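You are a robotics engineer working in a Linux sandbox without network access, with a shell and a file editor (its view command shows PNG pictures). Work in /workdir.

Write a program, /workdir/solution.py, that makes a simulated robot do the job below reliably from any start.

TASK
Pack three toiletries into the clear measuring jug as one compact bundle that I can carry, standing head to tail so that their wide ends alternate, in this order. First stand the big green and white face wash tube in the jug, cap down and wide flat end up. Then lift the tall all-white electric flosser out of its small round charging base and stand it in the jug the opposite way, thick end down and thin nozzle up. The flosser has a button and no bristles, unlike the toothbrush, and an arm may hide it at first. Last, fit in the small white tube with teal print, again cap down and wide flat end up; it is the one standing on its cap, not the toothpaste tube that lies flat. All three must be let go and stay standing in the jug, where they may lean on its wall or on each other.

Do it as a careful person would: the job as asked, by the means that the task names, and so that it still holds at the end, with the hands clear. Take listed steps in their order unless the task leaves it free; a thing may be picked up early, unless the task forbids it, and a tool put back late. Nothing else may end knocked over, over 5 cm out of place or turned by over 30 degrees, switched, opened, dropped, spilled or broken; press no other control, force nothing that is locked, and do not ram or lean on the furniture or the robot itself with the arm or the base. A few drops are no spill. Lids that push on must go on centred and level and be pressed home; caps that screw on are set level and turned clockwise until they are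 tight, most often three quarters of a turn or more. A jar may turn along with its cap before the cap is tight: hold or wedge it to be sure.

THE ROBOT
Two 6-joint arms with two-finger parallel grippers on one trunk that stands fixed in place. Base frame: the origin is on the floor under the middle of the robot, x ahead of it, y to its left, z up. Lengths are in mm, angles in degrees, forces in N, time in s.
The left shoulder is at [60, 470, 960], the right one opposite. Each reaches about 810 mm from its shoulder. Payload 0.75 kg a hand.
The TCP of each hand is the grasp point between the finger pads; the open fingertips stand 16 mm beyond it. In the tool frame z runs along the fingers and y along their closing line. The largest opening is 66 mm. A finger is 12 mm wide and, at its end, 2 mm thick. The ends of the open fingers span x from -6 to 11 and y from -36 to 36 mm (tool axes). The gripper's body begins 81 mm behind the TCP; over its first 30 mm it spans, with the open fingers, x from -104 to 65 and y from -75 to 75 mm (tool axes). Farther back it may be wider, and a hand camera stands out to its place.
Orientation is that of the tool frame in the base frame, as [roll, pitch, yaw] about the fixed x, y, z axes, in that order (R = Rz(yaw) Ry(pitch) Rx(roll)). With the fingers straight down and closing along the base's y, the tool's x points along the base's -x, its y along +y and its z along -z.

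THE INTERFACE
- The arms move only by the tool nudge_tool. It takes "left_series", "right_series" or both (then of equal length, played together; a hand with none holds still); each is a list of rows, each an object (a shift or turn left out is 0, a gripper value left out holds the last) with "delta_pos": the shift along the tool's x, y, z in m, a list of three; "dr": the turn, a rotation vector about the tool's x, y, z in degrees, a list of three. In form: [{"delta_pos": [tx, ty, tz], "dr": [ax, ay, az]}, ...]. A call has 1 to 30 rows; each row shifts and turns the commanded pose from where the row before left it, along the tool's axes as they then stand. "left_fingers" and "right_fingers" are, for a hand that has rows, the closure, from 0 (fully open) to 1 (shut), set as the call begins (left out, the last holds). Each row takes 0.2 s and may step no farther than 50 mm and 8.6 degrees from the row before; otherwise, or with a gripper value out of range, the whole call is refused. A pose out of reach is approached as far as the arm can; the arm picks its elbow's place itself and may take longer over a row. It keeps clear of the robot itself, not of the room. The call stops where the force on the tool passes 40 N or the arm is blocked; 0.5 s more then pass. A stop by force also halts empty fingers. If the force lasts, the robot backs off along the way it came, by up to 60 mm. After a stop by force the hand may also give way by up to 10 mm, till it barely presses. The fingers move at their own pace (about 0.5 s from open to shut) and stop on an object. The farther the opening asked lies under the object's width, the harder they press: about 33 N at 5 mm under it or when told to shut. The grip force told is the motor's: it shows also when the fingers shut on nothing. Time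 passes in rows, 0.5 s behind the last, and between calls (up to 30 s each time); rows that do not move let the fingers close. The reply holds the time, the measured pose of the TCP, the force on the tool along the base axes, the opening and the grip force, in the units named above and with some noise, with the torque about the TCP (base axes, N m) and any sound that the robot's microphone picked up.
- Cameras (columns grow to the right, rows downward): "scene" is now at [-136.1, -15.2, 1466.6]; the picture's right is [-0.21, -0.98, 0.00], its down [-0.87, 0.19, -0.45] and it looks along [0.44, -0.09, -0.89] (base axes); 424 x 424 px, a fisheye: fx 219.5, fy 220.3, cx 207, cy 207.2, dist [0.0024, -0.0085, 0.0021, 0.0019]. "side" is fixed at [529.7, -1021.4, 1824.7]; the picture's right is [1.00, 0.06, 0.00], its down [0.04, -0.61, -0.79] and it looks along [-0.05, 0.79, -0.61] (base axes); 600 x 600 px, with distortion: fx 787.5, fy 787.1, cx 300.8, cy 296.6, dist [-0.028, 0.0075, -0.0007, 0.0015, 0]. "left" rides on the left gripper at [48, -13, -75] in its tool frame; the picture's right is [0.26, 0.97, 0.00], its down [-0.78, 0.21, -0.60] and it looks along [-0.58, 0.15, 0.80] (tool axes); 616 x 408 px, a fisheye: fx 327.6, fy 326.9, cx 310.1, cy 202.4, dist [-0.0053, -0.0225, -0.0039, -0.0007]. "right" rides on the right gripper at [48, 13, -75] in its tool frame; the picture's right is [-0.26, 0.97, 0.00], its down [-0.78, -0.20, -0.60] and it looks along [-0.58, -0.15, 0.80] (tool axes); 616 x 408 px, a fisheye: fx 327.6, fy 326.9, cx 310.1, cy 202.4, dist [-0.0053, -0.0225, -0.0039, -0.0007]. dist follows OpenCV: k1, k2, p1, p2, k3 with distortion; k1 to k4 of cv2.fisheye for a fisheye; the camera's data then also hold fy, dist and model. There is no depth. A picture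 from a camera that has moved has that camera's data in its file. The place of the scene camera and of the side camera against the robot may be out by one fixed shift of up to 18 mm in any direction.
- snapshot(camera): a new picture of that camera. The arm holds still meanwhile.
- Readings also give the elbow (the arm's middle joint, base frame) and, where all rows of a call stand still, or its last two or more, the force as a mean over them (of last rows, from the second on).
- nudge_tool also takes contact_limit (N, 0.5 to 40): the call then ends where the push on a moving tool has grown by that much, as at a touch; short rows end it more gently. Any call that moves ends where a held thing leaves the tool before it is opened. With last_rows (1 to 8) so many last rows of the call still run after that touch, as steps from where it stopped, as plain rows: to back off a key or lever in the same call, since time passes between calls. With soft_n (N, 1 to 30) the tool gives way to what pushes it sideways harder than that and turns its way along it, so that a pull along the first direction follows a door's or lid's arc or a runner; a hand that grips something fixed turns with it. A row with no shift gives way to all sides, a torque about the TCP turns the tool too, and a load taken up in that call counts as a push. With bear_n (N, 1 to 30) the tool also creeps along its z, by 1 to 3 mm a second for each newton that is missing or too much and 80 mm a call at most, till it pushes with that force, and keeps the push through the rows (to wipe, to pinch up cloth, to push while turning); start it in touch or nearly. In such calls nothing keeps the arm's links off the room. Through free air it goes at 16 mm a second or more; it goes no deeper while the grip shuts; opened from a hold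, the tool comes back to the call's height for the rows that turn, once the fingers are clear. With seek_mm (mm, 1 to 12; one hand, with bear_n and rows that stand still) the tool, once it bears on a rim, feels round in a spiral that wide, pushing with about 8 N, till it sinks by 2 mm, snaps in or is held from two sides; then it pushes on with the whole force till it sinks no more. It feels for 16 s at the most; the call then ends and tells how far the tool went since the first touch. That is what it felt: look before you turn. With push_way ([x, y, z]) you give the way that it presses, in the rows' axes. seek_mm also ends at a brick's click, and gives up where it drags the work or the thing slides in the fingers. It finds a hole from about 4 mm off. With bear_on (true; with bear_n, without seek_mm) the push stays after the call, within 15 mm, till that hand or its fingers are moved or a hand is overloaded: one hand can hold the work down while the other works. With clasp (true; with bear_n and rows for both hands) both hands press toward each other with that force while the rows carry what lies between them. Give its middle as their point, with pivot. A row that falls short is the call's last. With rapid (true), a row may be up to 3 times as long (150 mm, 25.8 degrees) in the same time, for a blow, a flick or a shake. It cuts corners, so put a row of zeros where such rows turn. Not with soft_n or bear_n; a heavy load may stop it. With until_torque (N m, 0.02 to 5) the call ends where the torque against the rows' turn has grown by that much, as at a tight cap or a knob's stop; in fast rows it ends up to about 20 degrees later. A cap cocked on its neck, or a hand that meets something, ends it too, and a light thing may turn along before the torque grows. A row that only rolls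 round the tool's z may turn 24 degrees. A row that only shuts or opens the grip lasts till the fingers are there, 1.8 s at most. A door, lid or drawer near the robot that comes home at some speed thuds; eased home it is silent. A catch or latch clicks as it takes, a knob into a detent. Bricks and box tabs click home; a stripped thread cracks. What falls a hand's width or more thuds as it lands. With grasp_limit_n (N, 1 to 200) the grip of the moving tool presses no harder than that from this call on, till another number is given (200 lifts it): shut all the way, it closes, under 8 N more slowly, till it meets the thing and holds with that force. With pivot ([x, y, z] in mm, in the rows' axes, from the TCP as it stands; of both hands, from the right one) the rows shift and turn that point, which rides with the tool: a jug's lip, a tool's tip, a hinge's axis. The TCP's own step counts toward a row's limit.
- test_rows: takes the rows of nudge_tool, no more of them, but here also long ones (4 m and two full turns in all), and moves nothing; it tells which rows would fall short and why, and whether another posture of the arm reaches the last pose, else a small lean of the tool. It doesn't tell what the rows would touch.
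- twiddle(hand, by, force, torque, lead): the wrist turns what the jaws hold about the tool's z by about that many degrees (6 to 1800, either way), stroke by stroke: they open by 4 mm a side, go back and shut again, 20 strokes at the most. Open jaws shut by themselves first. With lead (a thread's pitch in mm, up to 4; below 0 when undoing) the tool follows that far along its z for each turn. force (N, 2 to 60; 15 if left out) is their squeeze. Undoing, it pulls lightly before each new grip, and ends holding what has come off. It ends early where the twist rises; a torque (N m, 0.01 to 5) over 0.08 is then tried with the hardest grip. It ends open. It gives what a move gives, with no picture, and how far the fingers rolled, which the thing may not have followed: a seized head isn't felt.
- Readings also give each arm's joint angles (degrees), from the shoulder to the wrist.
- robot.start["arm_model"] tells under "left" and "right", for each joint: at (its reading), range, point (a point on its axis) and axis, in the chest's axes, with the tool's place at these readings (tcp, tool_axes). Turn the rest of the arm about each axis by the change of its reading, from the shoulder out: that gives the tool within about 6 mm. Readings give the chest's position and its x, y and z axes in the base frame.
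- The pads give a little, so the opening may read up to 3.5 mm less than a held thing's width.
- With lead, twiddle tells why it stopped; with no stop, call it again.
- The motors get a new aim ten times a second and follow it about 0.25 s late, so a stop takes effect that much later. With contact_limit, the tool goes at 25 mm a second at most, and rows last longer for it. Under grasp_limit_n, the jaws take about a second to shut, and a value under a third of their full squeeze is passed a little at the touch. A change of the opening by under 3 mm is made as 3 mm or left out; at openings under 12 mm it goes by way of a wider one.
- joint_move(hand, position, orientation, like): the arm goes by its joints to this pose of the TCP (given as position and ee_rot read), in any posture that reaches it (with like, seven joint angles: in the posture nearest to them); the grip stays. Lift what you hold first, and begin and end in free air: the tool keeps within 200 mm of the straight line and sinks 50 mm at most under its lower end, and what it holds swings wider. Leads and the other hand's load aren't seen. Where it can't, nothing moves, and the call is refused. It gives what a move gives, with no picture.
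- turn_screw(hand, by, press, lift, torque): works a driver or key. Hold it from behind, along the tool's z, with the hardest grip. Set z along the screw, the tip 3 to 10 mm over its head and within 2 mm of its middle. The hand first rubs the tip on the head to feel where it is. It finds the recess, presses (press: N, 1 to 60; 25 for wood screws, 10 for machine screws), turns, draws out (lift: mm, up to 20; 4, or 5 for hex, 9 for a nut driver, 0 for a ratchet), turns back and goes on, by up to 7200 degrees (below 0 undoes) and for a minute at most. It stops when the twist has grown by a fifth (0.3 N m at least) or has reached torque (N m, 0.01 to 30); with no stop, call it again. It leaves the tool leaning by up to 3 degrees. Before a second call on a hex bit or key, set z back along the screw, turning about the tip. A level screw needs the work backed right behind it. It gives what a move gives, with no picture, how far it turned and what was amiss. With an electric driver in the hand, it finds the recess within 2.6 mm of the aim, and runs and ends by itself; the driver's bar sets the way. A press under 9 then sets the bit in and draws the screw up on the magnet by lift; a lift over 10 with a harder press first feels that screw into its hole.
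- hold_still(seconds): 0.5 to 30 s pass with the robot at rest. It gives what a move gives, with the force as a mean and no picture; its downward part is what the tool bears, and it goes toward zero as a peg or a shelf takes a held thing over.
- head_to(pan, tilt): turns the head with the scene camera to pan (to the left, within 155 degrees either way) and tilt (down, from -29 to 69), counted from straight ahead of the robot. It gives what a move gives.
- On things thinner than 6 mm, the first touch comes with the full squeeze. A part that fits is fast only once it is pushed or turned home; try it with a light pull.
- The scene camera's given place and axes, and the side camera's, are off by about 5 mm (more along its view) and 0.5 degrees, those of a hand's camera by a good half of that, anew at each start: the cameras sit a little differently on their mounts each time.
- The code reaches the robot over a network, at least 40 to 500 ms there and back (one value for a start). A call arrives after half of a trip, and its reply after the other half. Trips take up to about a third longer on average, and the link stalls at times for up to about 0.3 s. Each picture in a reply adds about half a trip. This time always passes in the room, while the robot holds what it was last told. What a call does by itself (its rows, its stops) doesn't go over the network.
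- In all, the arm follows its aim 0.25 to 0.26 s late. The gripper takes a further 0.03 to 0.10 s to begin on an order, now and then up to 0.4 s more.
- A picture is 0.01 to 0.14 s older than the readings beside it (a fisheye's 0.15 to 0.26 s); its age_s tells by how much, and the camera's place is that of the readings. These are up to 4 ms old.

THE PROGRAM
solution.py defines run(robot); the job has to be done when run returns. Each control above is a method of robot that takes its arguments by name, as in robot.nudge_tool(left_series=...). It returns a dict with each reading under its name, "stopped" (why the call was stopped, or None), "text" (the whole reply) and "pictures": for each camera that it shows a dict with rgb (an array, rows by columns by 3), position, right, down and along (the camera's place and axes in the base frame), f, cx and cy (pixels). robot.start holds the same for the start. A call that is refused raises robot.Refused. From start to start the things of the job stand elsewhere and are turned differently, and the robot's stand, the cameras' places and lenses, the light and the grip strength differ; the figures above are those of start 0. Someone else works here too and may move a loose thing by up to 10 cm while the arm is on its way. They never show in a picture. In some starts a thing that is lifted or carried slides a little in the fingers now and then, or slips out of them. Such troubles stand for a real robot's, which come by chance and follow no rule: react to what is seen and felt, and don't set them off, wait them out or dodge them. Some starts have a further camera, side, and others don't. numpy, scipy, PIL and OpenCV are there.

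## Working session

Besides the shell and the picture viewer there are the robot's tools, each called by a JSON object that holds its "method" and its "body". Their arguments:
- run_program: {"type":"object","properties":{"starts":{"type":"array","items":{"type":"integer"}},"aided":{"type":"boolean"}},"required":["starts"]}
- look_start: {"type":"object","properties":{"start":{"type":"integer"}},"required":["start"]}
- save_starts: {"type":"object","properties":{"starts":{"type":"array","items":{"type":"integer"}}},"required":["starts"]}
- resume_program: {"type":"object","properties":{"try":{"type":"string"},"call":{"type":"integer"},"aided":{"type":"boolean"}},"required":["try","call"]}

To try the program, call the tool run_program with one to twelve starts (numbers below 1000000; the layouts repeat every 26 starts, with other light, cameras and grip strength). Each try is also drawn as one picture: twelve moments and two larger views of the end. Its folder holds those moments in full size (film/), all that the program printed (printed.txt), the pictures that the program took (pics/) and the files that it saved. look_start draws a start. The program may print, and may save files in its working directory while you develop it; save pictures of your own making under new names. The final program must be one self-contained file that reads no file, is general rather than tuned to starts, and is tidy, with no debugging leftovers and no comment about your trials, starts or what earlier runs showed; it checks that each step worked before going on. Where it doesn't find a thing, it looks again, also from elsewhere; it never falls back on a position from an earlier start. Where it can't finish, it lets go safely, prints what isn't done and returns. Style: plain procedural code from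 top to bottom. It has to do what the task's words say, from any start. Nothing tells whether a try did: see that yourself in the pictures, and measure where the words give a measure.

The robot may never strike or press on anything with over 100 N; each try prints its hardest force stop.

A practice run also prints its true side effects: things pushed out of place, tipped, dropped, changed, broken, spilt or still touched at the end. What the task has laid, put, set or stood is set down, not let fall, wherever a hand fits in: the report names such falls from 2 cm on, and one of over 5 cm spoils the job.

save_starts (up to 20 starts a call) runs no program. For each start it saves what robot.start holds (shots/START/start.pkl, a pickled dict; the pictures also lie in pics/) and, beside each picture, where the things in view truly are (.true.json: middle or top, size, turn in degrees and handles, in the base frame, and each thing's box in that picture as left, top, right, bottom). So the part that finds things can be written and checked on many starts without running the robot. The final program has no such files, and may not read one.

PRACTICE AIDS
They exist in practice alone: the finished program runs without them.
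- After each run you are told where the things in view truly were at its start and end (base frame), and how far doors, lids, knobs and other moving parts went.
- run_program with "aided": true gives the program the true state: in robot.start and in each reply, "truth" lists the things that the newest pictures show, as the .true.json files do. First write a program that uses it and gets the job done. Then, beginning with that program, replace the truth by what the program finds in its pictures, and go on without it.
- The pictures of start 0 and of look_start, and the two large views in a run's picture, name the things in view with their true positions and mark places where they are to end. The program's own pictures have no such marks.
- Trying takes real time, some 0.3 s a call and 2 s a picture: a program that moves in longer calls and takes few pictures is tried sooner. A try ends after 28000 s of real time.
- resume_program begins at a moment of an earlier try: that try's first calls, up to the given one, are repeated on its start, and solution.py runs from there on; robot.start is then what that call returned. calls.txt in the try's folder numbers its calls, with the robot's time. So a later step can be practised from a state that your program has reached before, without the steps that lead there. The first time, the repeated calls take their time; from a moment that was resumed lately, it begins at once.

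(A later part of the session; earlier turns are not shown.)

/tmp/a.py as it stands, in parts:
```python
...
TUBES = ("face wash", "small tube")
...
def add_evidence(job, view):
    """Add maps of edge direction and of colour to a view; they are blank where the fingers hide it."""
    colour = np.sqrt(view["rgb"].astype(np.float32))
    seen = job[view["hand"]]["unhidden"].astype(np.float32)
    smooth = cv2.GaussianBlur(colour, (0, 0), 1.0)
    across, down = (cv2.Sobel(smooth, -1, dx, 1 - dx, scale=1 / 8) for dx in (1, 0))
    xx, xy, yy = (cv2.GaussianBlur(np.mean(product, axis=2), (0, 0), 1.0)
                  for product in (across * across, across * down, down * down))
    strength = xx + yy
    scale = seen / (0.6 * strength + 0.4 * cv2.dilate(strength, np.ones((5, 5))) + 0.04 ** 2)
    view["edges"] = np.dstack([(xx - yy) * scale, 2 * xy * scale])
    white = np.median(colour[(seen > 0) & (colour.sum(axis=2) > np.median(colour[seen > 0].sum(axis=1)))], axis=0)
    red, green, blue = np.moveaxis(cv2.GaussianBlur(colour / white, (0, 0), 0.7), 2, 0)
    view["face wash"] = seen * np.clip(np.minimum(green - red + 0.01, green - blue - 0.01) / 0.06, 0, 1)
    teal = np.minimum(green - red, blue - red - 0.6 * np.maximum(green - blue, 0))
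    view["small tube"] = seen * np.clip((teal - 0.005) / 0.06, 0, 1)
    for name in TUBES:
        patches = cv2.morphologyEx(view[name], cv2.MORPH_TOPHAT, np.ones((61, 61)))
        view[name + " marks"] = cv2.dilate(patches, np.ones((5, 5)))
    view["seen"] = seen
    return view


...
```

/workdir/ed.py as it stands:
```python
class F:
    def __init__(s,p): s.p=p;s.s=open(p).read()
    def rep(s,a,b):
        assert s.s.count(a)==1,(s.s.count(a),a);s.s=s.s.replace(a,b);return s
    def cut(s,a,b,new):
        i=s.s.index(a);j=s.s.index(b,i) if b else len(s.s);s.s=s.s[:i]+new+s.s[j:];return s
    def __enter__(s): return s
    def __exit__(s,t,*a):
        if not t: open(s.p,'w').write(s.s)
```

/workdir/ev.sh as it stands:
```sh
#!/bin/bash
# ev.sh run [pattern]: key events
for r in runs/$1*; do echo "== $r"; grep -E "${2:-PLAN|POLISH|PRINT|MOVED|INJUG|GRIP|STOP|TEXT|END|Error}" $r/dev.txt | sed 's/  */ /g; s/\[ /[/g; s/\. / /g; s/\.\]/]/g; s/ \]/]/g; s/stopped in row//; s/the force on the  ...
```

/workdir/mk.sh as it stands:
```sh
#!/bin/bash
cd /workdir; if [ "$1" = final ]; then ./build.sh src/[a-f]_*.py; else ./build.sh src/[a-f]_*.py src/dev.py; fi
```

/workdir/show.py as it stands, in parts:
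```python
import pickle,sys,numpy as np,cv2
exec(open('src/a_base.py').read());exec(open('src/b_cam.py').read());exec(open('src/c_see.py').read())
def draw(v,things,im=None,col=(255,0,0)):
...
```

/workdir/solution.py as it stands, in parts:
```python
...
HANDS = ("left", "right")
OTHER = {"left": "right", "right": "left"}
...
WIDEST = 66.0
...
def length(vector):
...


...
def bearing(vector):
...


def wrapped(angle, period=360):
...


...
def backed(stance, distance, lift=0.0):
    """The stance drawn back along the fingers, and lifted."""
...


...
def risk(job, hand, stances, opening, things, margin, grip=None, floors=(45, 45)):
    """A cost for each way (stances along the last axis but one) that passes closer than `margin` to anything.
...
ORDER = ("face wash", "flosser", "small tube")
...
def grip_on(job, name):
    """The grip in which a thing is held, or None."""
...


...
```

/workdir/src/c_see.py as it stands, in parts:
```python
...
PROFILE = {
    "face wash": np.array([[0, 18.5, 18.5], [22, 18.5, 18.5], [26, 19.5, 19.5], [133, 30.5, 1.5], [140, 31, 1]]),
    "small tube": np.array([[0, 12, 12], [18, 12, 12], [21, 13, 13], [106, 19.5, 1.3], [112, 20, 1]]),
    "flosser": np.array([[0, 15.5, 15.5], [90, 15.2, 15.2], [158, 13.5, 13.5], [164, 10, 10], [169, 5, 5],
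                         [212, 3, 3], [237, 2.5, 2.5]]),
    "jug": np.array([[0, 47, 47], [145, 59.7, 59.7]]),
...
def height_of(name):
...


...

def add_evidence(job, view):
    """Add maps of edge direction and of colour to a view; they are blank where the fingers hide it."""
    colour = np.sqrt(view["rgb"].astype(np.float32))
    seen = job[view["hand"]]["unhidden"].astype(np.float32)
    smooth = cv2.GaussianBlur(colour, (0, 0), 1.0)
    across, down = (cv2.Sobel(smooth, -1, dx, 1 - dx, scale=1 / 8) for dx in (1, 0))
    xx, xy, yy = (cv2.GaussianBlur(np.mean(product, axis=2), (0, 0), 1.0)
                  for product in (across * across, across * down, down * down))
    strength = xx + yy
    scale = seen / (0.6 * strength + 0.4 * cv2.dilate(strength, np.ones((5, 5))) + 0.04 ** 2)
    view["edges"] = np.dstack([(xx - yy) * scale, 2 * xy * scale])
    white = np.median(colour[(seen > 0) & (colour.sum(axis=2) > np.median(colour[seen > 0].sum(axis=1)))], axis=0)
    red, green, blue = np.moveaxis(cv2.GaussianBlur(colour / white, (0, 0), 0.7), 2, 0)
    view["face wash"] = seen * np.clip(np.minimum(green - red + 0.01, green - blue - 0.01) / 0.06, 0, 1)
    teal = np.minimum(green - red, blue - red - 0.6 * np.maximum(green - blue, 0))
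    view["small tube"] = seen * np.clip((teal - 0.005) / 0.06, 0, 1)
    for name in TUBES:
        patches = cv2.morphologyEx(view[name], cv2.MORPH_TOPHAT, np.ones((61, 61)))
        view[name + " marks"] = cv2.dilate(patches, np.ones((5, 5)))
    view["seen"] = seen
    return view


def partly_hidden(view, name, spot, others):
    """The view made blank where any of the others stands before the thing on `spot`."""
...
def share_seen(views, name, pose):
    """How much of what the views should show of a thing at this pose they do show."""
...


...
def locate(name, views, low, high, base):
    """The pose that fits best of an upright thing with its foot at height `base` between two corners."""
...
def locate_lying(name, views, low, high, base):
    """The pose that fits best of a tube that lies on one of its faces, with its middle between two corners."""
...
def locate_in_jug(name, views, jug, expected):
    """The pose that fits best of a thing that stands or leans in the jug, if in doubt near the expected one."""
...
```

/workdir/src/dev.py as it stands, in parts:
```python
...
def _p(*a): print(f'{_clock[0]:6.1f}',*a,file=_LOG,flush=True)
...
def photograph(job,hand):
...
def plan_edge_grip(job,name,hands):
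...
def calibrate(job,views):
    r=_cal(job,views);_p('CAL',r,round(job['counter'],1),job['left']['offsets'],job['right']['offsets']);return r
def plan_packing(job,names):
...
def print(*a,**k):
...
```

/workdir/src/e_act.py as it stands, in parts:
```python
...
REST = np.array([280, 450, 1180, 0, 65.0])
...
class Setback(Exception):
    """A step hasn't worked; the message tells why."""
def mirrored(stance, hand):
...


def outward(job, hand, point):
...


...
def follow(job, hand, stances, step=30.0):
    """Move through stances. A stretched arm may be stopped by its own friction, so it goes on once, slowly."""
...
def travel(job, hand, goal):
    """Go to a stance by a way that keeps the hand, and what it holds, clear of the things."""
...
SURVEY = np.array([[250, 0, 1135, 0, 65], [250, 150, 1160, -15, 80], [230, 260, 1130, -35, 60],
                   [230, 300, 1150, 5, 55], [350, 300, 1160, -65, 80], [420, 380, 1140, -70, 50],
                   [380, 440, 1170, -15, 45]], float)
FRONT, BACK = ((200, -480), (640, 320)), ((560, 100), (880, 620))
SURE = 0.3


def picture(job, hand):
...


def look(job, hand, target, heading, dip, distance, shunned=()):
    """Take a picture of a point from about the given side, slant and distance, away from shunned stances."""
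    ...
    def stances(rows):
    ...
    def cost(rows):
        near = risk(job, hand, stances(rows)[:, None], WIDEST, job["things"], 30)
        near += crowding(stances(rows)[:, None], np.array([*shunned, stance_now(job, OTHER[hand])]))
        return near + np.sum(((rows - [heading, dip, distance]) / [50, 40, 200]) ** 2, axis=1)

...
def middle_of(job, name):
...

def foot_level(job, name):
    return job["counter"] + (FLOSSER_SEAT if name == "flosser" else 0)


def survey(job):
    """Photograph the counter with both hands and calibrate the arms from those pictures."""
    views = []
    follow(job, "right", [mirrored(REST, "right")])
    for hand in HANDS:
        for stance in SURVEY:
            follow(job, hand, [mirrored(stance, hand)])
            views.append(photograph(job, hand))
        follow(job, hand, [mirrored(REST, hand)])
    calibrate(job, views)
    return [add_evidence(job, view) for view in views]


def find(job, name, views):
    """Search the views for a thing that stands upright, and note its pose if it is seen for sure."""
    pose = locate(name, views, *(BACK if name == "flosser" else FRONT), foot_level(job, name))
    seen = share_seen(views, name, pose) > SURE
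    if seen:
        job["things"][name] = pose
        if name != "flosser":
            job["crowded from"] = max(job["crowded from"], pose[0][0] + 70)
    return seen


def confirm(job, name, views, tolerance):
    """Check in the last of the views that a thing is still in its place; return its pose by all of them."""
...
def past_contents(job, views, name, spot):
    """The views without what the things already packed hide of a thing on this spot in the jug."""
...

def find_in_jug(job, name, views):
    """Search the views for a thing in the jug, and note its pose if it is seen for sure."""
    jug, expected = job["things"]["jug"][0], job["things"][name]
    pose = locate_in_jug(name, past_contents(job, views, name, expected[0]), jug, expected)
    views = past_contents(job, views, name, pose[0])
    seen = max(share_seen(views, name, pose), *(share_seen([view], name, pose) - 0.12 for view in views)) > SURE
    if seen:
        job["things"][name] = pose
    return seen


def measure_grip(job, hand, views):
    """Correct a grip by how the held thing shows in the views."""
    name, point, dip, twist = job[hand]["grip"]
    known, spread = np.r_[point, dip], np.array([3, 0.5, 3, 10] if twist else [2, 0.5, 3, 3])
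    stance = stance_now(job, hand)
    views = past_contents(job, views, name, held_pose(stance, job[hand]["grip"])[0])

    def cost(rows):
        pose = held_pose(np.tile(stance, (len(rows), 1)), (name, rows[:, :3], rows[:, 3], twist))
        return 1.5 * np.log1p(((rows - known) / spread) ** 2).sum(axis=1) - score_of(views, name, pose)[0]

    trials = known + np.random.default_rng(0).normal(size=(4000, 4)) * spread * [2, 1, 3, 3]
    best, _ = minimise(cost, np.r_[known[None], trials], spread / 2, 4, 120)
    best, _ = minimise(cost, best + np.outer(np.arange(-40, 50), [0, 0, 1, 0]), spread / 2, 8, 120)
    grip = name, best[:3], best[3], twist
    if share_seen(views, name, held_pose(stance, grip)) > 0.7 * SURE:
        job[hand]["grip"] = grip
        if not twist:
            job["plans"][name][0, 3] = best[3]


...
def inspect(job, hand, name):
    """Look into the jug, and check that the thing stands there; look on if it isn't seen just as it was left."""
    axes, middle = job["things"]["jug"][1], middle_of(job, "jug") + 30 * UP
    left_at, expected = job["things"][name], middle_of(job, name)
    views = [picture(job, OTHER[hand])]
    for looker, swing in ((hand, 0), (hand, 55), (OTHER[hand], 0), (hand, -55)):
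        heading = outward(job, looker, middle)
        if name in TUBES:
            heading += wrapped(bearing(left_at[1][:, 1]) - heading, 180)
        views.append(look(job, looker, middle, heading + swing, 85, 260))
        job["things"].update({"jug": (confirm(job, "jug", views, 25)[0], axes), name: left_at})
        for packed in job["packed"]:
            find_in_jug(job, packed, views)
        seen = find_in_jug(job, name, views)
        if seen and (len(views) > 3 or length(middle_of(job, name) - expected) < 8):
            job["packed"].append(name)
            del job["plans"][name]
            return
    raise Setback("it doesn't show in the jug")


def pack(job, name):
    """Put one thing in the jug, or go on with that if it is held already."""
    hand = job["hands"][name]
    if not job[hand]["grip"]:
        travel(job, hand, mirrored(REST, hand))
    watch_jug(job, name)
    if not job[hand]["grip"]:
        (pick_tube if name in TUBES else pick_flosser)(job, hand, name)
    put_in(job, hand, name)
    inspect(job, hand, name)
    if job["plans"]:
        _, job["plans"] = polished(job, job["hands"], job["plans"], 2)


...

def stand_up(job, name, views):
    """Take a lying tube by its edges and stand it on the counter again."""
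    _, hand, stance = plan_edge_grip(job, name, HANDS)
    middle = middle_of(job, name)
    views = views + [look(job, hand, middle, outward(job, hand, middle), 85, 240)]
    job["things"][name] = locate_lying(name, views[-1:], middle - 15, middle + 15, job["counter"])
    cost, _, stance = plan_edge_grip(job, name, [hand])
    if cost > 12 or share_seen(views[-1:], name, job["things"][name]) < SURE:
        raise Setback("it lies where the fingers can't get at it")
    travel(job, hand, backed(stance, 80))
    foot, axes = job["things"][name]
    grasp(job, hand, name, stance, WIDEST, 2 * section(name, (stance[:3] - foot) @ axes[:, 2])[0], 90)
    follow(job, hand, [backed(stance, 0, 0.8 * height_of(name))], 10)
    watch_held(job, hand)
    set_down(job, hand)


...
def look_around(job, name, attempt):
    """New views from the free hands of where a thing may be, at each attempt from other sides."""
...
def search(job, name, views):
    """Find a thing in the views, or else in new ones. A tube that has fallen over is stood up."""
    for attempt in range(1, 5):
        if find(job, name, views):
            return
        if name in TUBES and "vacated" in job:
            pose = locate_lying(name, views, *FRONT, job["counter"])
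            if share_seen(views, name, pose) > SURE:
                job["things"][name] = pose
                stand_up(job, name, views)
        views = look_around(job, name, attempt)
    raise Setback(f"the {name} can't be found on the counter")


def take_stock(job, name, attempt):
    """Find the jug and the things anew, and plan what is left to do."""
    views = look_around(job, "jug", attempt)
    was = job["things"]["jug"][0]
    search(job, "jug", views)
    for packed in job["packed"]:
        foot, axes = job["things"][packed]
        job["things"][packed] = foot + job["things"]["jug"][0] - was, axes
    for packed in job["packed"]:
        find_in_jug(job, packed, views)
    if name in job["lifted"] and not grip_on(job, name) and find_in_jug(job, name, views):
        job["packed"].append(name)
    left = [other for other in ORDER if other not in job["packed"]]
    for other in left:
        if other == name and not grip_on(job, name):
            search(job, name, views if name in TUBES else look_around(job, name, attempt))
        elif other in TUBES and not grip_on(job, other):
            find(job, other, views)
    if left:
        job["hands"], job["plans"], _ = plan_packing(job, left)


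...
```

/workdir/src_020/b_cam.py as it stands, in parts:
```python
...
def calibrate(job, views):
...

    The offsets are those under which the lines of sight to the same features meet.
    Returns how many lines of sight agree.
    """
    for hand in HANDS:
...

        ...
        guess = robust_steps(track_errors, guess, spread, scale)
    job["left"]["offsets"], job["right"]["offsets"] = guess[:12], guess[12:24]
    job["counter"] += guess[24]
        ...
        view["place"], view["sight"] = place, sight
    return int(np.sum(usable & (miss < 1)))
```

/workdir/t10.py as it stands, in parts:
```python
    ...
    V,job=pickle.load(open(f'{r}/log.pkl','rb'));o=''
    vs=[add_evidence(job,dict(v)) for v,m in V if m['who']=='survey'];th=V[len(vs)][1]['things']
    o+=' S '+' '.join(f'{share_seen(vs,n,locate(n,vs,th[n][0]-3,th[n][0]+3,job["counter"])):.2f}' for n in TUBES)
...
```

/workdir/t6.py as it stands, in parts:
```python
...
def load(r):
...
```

```bash
cd /workdir && export OMP_NUM_THREADS=1; (python3 t10.py /tmp/a.py 019 020 021 > /tmp/a.txt &  python3 t10.py /tmp/b.py 019 020 021 > /tmp/b.txt; wait); cat /tmp/a.txt; echo; cat /tmp/b.txt
```

```text
019_start10  S 0.68 0.38 | ABS 0.16 (0.20 0.07) | pre 0.24 (0.11 0.21 0.24) err 1 #38
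019_start16  S 0.69 0.69 | ABS 0.18 (0.10 0.22) | pre 0.32 (0.44 0.15) err 2 #38
019_start2  S 0.74 0.51 | ABS 0.17 (0.16 0.15) | pre 0.19 (0.08 0.14 0.20) err 1 #38
019_start22  S 0.71 0.53 | ABS 0.18 (0.18 0.15) | pre 0.47 (0.70 0.16) err 2 #56
019_start4  S 0.73 0.50 | ABS 0.16 (0.13 0.17) | pre 0.31 (0.23 0.13 0.46) err 2 #38
019_start9  S 0.72 0.57 | ABS 0.19 (0.31 0.05)
020_start19  S 0.59 0.48 | ABS 0.21 (0.19 0.20) | pre 0.43 (0.43 0.35) err 2 #38
020_start5  S 0.71 0.66 | ABS 0.19 (0.17 0.17) | pre 0.64 (0.56 0.57) err 2 #42

019_start10  S 0.69 0.53 | ABS 0.16 (0.20 0.07) | pre 0.34 (0.15 0.20 0.44) err 1 #38
019_start16  S 0.69 0.72 | ABS 0.18 (0.11 0.21) | pre 0.40 (0.58 0.15) err 2 #38
019_start2  S 0.74 0.53 | ABS 0.16 (0.17 0.13) | pre 0.34 (0.25 0.17 0.42) err 0 #38
019_start22  S 0.71 0.53 | ABS 0.26 (0.07 0.39) | pre 0.46 (0.70 0.16) err 2 #56
019_start4  S 0.73 0.54 | ABS 0.14 (0.10 0.16) | pre 0.40 (0.43 0.11 0.52) err 2 #38
019_start9  S 0.72 0.62 | ABS 0.16 (0.15 0.14)
020_start19  S 0.58 0.50 | ABS 0.31 (0.16 0.38) | pre 0.42 (0.44 0.33) err 3 #38
020_start5  S 0.71 0.66 | ABS 0.19 (0.16 0.19) | pre 0.64 (0.54 0.59) err 1 #42Traceback (most recent call last):
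  File "/workdir/t10.py", line 9, in <module>
    o+=' S '+' '.join(f'{share_seen(vs,n,locate(n,vs,th[n][0]-3,th[n][0]+3,job["counter"])):.2f}' for n in TUBES)
             ~~~~~~~~^^^^^^^^^^^^^^^^^^^^^^^^^^^^^^^^^^^^^^^^^^^^^^^^^^^^^^^^^^^^^^^^^^^^^^^^^^^^^^^^^^^^^^^^^^^^
  File "/workdir/t10.py", line 9, in <genexpr>
    o+=' S '+' '.join(f'{share_seen(vs,n,locate(n,vs,th[n][0]-3,th[n][0]+3,job["counter"])):.2f}' for n in TUBES)
                                                     ~~^^^
KeyError: 'small tube'
Traceback (most recent call last):
  File "/workdir/t10.py", line 9, in <module>
    o+=' S '+' '.join(f'{share_seen(vs,n,locate(n,vs,th[n][0]-3,th[n][0]+3,job["counter"])):.2f}' for n in TUBES)
             ~~~~~~~~^^^^^^^^^^^^^^^^^^^^^^^^^^^^^^^^^^^^^^^^^^^^^^^^^^^^^^^^^^^^^^^^^^^^^^^^^^^^^^^^^^^^^^^^^^^^
  File "/workdir/t10.py", line 9, in <genexpr>
    o+=' S '+' '.join(f'{share_seen(vs,n,locate(n,vs,th[n][0]-3,th[n][0]+3,job["counter"])):.2f}' for n in TUBES)
                                                     ~~^^^
KeyError: 'small tube'
```

```bash
cd /workdir && export OMP_NUM_THREADS=1; sed -i "s/th=V\[len(vs)\]\[1\]\['things'\]/th=next(m['things'] for v,m in V if len(m['things'])==4)/" t10.py; ./ev.sh 020_start7 'FIND|CAL' ; python3 - <<'EOF'
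s=open('/tmp/a.py').read()
old='''    view["small tube"] = seen * np.clip((teal - 0.005) / 0.06, 0, 1)
    for name in TUBES:
        patches = cv2.morphologyEx(view[name], cv2.MORPH_TOPHAT, np.ones((61, 61)))
        view[name + " marks"] = cv2.dilate(patches, np.ones((5, 5)))
'''
new='''    red, green, blue = np.moveaxis(smooth / (cv2.morphologyEx(smooth, cv2.MORPH_CLOSE, np.ones((13, 13))) + 0.1), 2, 0)
    dim_teal = np.minimum(np.minimum(green - red, blue - red - KK * np.maximum(green - blue, 0)), (0.97 - red) / 5)
    view["small tube"] = seen * np.clip(np.maximum((teal - 0.005) / 0.06, np.minimum(dim_teal / 0.03, MM)), 0, 1)
    for name in TUBES:
        patches = cv2.morphologyEx(view[name], cv2.MORPH_TOPHAT, np.ones((61, 61)))
        view[name + " marks"] = cv2.dilate(patches, np.ones((5, 5)))
'''
assert old in s
open('/tmp/b.py','w').write(s.replace(old,new.replace('KK','0.6').replace('MM','1')))
open('/tmp/c.py','w').write(s.replace(old,new.replace('KK','0.3').replace('MM','1')))
EOF
(python3 t10.py /tmp/c.py 019 020 021 > /tmp/c.txt &  python3 t10.py /tmp/b.py 019 020 021 > /tmp/b.txt; wait); python3 t10.py /tmp/a.py 020_start7 020_start9 021; echo;  cat /tmp/b.txt; echo; cat /tmp/c.txt
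```

```text
== runs/020_start7
 70.9 CAL 1693 901.2 [-0.2 0.3 -0.6 -0.5 1.4 0.2 0.2 -0.2 0 -0.9 -0.7 6.1] [0.6 0.1 -0.3 -1 -0.2 -2.6 0.2 -0.1 -0 -3.7 -1.7 3]
 70.9 FIND jug True [417 -108 901] 0.58 err [0.5 0.2] -0
 70.9 FIND face wash True [338 15 901] 0.69 err [-1.7 0.5] 1
 70.9 FIND flosser True [729 318 918] 0.53 err [0.5 2] 78
 70.9 FIND small tube False
 130.7 FIND small tube True [342 -310 901] 0.30 err [1.2 -1.6] -3
020_start7  S 0.69 0.26 | ABS 0.14 (0.12 0.14) | pre 0.35 (0.36 0.27) err 1 #44
020_start9  S 0.74 0.57 | ABS 0.17 (0.25 0.07) | pre 0.60 (0.59 0.52) err 1 #47
021_start0  S 0.64 0.48 | ABS 0.19 (0.18 0.18) | pre 0.22 (0.15 0.27 0.19) err 1 #81

019_start10  S 0.68 0.56 | ABS 0.16 (0.20 0.07) | pre 0.36 (0.17 0.23 0.43) err 1 #38
019_start16  S 0.69 0.75 | ABS 0.16 (0.18 0.11) | pre 0.47 (0.73 0.13) err 2 #38
019_start2  S 0.74 0.52 | ABS 0.18 (0.16 0.16) | pre 0.30 (0.38 0.12 0.34) err 6 #38
019_start22  S 0.71 0.53 | ABS 0.19 (0.13 0.21) | pre 0.47 (0.72 0.15) err 2 #56
019_start4  S 0.73 0.53 | ABS 0.15 (0.15 0.12) | pre 0.46 (0.50 0.15 0.56) err 2 #38
019_start9  S 0.72 0.62 | ABS 0.18 (0.31 0.04)
020_start19  S 0.59 0.50 | ABS 0.26 (0.13 0.32) | pre 0.49 (0.64 0.24) err 2 #38
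020_start5  S 0.71 0.66 | ABS 0.19 (0.17 0.18) | pre 0.67 (0.57 0.61) err 1 #42
020_start7  S 0.69 0.45 | ABS 0.14 (0.12 0.14) | pre 0.64 (0.69 0.49) err 0 #44
020_start9  S 0.74 0.62 | ABS 0.18 (0.25 0.07) | pre 0.60 (0.58 0.52) err 1 #47
021_start0  S 0.64 0.49 | ABS 0.19 (0.18 0.17) | pre 0.45 (0.33 0.46 0.42) err 1 #81

019_start10  S 0.68 0.58 | ABS 0.17 (0.20 0.07) | pre 0.38 (0.16 0.22 0.48) err 1 #38
019_start16  S 0.69 0.75 | ABS 0.16 (0.18 0.12) | pre 0.47 (0.72 0.14) err 1 #38
019_start2  S 0.74 0.52 | ABS 0.18 (0.16 0.16) | pre 0.32 (0.17 0.17 0.39) err 1 #38
019_start22  S 0.71 0.53 | ABS 0.19 (0.14 0.22) | pre 0.47 (0.72 0.15) err 2 #56
019_start4  S 0.73 0.54 | ABS 0.15 (0.15 0.12) | pre 0.46 (0.50 0.13 0.59) err 2 #38
019_start9  S 0.72 0.63 | ABS 0.17 (0.16 0.15)
020_start19  S 0.59 0.50 | ABS 0.30 (0.10 0.45) | pre 0.51 (0.63 0.28) err 4 #38
020_start5  S 0.71 0.66 | ABS 0.19 (0.09 0.32) | pre 0.67 (0.57 0.61) err 2 #42
020_start7  S 0.69 0.49 | ABS 0.14 (0.12 0.14) | pre 0.65 (0.69 0.49) err 1 #44
020_start9  S 0.74 0.63 | ABS 0.17 (0.25 0.07) | pre 0.60 (0.58 0.53) err 1 #47
021_start0  S 0.64 0.49 | ABS 0.19 (0.18 0.17) | pre 0.48 (0.34 0.45 0.47) err 1 #81
```

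```bash
cd /workdir && cp -r src src_021 && cat > /tmp/e1.py <<'EOF'
from ed import F
with F('src/c_see.py') as f:
    f.rep('''def add_evidence(job, view):
''','''def tints(colour):
    """How much of the face wash's green, and of the small tube's teal, there is in each pixel."""
    red, green, blue = np.moveaxis(colour, 2, 0)
    return (np.minimum(green - red + 0.01, green - blue - 0.01),
            np.minimum(green - red, blue - red - 0.55 * np.maximum(green - blue, 0)))


def add_evidence(job, view):
''')
    f.cut('''    red, green, blue = np.moveaxis(cv2.GaussianBlur(colour / white''','''    for name in TUBES:
        patches''','''    green, teal = tints(cv2.GaussianBlur(colour / white, (0, 0), 0.7))
    thin_lines = smooth / (cv2.morphologyEx(smooth, cv2.MORPH_CLOSE, np.ones((13, 13))) + 0.1)
    dim_teal = np.minimum(tints(thin_lines)[1], (0.97 - thin_lines[..., 0]) / 5)
    view["face wash"] = seen * np.clip(green / 0.06, 0, 1)
    view["small tube"] = seen * np.clip(np.maximum((teal - 0.005) / 0.06, dim_teal / 0.03), 0, 1)
''')
with F('src/b_cam.py') as f:
    f.rep('''    Returns how many lines of sight agree.
''','''    Returns whether enough lines of sight agree; if not, nothing is changed.
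''')
    f.rep('''    job["left"]["offsets"], job["right"]["offsets"] = guess[:12]''','''    if np.sum(usable & (miss < 1)) < 400:
        return False
    job["left"]["offsets"], job["right"]["offsets"] = guess[:12]''')
    f.rep('''    return int(np.sum(usable & (miss < 1)))
''','''    return True
''')
with F('src/e_act.py') as f:
    f.cut('''    views = []
    follow(job, "right", [mirrored(REST, "right")])''','''

def find(job''','''    follow(job, "right", [mirrored(REST, "right")])
    for shift in (0, 15, -15):
        views = []
        for hand in HANDS:
            for stance in SURVEY + [shift, shift, 0, 0, 0]:
                follow(job, hand, [mirrored(stance, hand)])
                views.append(photograph(job, hand))
            follow(job, hand, [mirrored(REST, hand)])
        if calibrate(job, views):
            return [add_evidence(job, view) for view in views]
    raise Setback("the pictures of the counter don't fit together")
''')
    f.rep('''        near = risk(job, hand, stances(rows)[:, None], WIDEST, job["things"], 30)
''','''        near = np.maximum(*(risk(job, hand, stances(rows)[:, None], opening, job["things"], 30)
                            for opening in (0, WIDEST)))
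''')
    f.cut('''def find_in_jug(job''','''

def measure_grip''','''def find_in_jug(job, name, views):
    """Search the views for a thing in the jug, and note its pose if it is seen there.

    Less has to show of a thing that is just where it was left.
    """
    jug, expected = job["things"]["jug"][0], job["things"][name]
    pose = locate_in_jug(name, past_contents(job, views, name, expected[0]), jug, expected)
    views = past_contents(job, views, name, pose[0])
    share = max(share_seen(views, name, pose), *(share_seen([view], name, pose) - 0.12 for view in views))
    seen = share > SURE * (0.7 if apart(name, pose, expected) < 8 else 1)
    if seen:
        job["things"][name] = pose
    return seen
''')
    f.rep('''def foot_level(job, name):''','''def apart(name, pose, other):
    """How far the middle of a thing at one pose is from its middle at another."""
    return length(pose[0] - other[0] + (pose[1] - other[1])[:, 2] * height_of(name) / 2)


def foot_level(job, name):''')
    f.cut('''    left_at, expected = job["things"][name], middle_of(job, name)''','''

def pack(job''','''    left_at, views = job["things"][name], [picture(job, OTHER[hand])]
    heading = outward(job, hand, middle)
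    if name in TUBES:
        heading += wrapped(bearing(left_at[1][:, 1]) - heading, 180)
    for swing in (0, 55, -55):
        views.append(look(job, hand, middle, heading + swing, 85, 260))
        job["things"].update({"jug": (confirm(job, "jug", views, 25)[0], axes), name: left_at})
        for packed in job["packed"]:
            find_in_jug(job, packed, views)
        if find_in_jug(job, name, views) and (swing or apart(name, job["things"][name], left_at) < 8):
            job["packed"].append(name)
            del job["plans"][name]
            return
        travel(job, OTHER[hand], mirrored(REST, OTHER[hand]))
    raise Setback("it doesn't show in the jug")
''')
    f.cut('''def stand_up(job, name, views):''','''    travel(job, hand, backed(stance, 80))''','''def stand_up(job, name):
    """Take a lying tube by its edges and stand it on the counter again."""
    _, hand, stance = plan_edge_grip(job, name, HANDS)
    middle = middle_of(job, name)
    views = [look(job, hand, middle, outward(job, hand, middle), 85, 240)]
    job["things"][name] = locate_lying(name, views, middle - 15, middle + 15, job["counter"])
    cost, _, stance = plan_edge_grip(job, name, [hand])
    if cost > 12 or share_seen(views, name, job["things"][name]) < SURE:
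        raise Setback("it lies where the fingers can't get at it")
''')
    f.rep('''            if share_seen(views, name, pose) > SURE:
                job["things"][name] = pose
                stand_up(job, name, views)''','''            if share_seen(views, name, pose) > 1.2 * SURE:
                job["things"][name] = pose
                stand_up(job, name)''')
    f.rep('''    left = [other for other in ORDER if other not in job["packed"]]
    for other in left:
        if other == name and not grip_on(job, name):
            search(job, name, views if name in TUBES else look_around(job, name, attempt))
        elif other in TUBES and not grip_on(job, other):
            find(job, other, views)
    if left:''','''    if name not in job["packed"] and not grip_on(job, name):
        search(job, name, views if name in TUBES else look_around(job, name, attempt))
        if length(job["things"][name][0] - job["things"]["jug"][0]) < PROFILE["jug"][0, 1]:
            job["packed"].append(name)
    left = [other for other in ORDER if other not in job["packed"]]
    if "small tube" in left[1:]:
        find(job, "small tube", views)
    if left:''')
with F('src/dev.py') as f:
    f.rep("_p('CAL',r,","_p('CAL',r,")
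EOF
PYTHONPATH=. python3 /tmp/e1.py && ./mk.sh && sed -n '/^def take_stock/,/^def give_up/p' solution.py && cat > t11.py <<'EOF'
# survey: true share and best false share (true spot blanked), standing and lying
import sys,pickle,glob,numpy as np
exec(open('solution.py').read().split('# ===== DEV ONLY')[0])
for r in sorted(x for a in sys.argv[1:] for x in glob.glob(f'runs/{a}*')):
    V,job=pickle.load(open(f'{r}/log.pkl','rb'));o=''
    vs=[add_evidence(job,dict(v)) for v,m in V if m['who']=='survey'];th=next(m['things'] for v,m in V if len(m['things'])==4)
    for n in TUBES[1:]:
        p=locate(n,vs,*FRONT,job['counter']);o+=f' {n} {share_seen(vs,n,p):.2f} d{length(p[0]-th[n][0]):.0f}'
        bl=[]
        for v in vs:
            b=partly_hidden(v,'x',np.array([1e5,0,0]),{n:th[n]});b[n+' marks']=v[n+' marks']*cv2.erode(b['seen'],np.ones((7,7)));b['seen']=v['seen'];bl.append(b)
        q=locate(n,bl,*FRONT,job['counter']);o+=f' false {share_seen(bl,n,q):.2f}'
        q=locate_lying(n,bl,*FRONT,job['counter']);o+=f' lying {share_seen(bl,n,q):.2f} {q[0].round()}'
    print(r[5:],o,flush=True)
EOF
export OMP_NUM_THREADS=1; (timeout 500 python3 t11.py 019_start1 019_start2 > /tmp/a.txt & timeout 500 python3 t11.py 020 021 > /tmp/b.txt; wait); cat /tmp/a.txt /tmp/b.txt
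```

```text
def take_stock(job, name, attempt):
    """Find the jug and the things anew, and plan what is left to do."""
    views = look_around(job, "jug", attempt)
    was = job["things"]["jug"][0]
    search(job, "jug", views)
    for packed in job["packed"]:
        foot, axes = job["things"][packed]
        job["things"][packed] = foot + job["things"]["jug"][0] - was, axes
    for packed in job["packed"]:
        find_in_jug(job, packed, views)
    if name in job["lifted"] and not grip_on(job, name) and find_in_jug(job, name, views):
        job["packed"].append(name)
    if name not in job["packed"] and not grip_on(job, name):
        search(job, name, views if name in TUBES else look_around(job, name, attempt))
        if length(job["things"][name][0] - job["things"]["jug"][0]) < PROFILE["jug"][0, 1]:
            job["packed"].append(name)
    left = [other for other in ORDER if other not in job["packed"]]
    if "small tube" in left[1:]:
        find(job, "small tube", views)
    if left:
        job["hands"], job["plans"], _ = plan_packing(job, left)


def give_up(job):
019_start10  small tube 0.56 d0 false 0.07 lying 0.30 [395. 120. 918.]
019_start16  small tube 0.75 d0 false 0.07 lying 0.28 [329. 129. 923.]
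019_start2  small tube 0.52 d0 false 0.18 lying 0.24 [391. 124. 922.]
019_start22  small tube 0.53 d0 false 0.15 lying 0.29 [437. 176. 922.]
020_start19  small tube 0.50 d0 false 0.10 lying 0.31 [389. 126. 920.]
020_start5  small tube 0.66 d0 false 0.06 lying 0.30 [442. 173. 927.]
020_start7  small tube 0.46 d1 false 0.05 lying 0.24 [391. 145. 920.]
020_start9  small tube 0.62 d0 false 0.10 lying 0.31 [433. 287. 918.]
021_start0  small tube 0.49 d0 false 0.10 lying 0.26 [441. 172. 920.]
```

```bash
cd /workdir && cat > /tmp/e2.py <<'EOF'
from ed import F
with F('src/e_act.py') as f:
    f.rep('SURE = 0.3\n','SURE, SURE_LYING = 0.3, 0.4\n')
    f.rep('> 1.2 * SURE:','> SURE_LYING:')
    f.rep('job["things"][name]) < SURE:','job["things"][name]) < SURE_LYING:')
EOF
PYTHONPATH=. python3 /tmp/e2.py && ./mk.sh; python3 -c "import ast;ast.parse(open('solution.py').read())"
```

```text
(no output)
```

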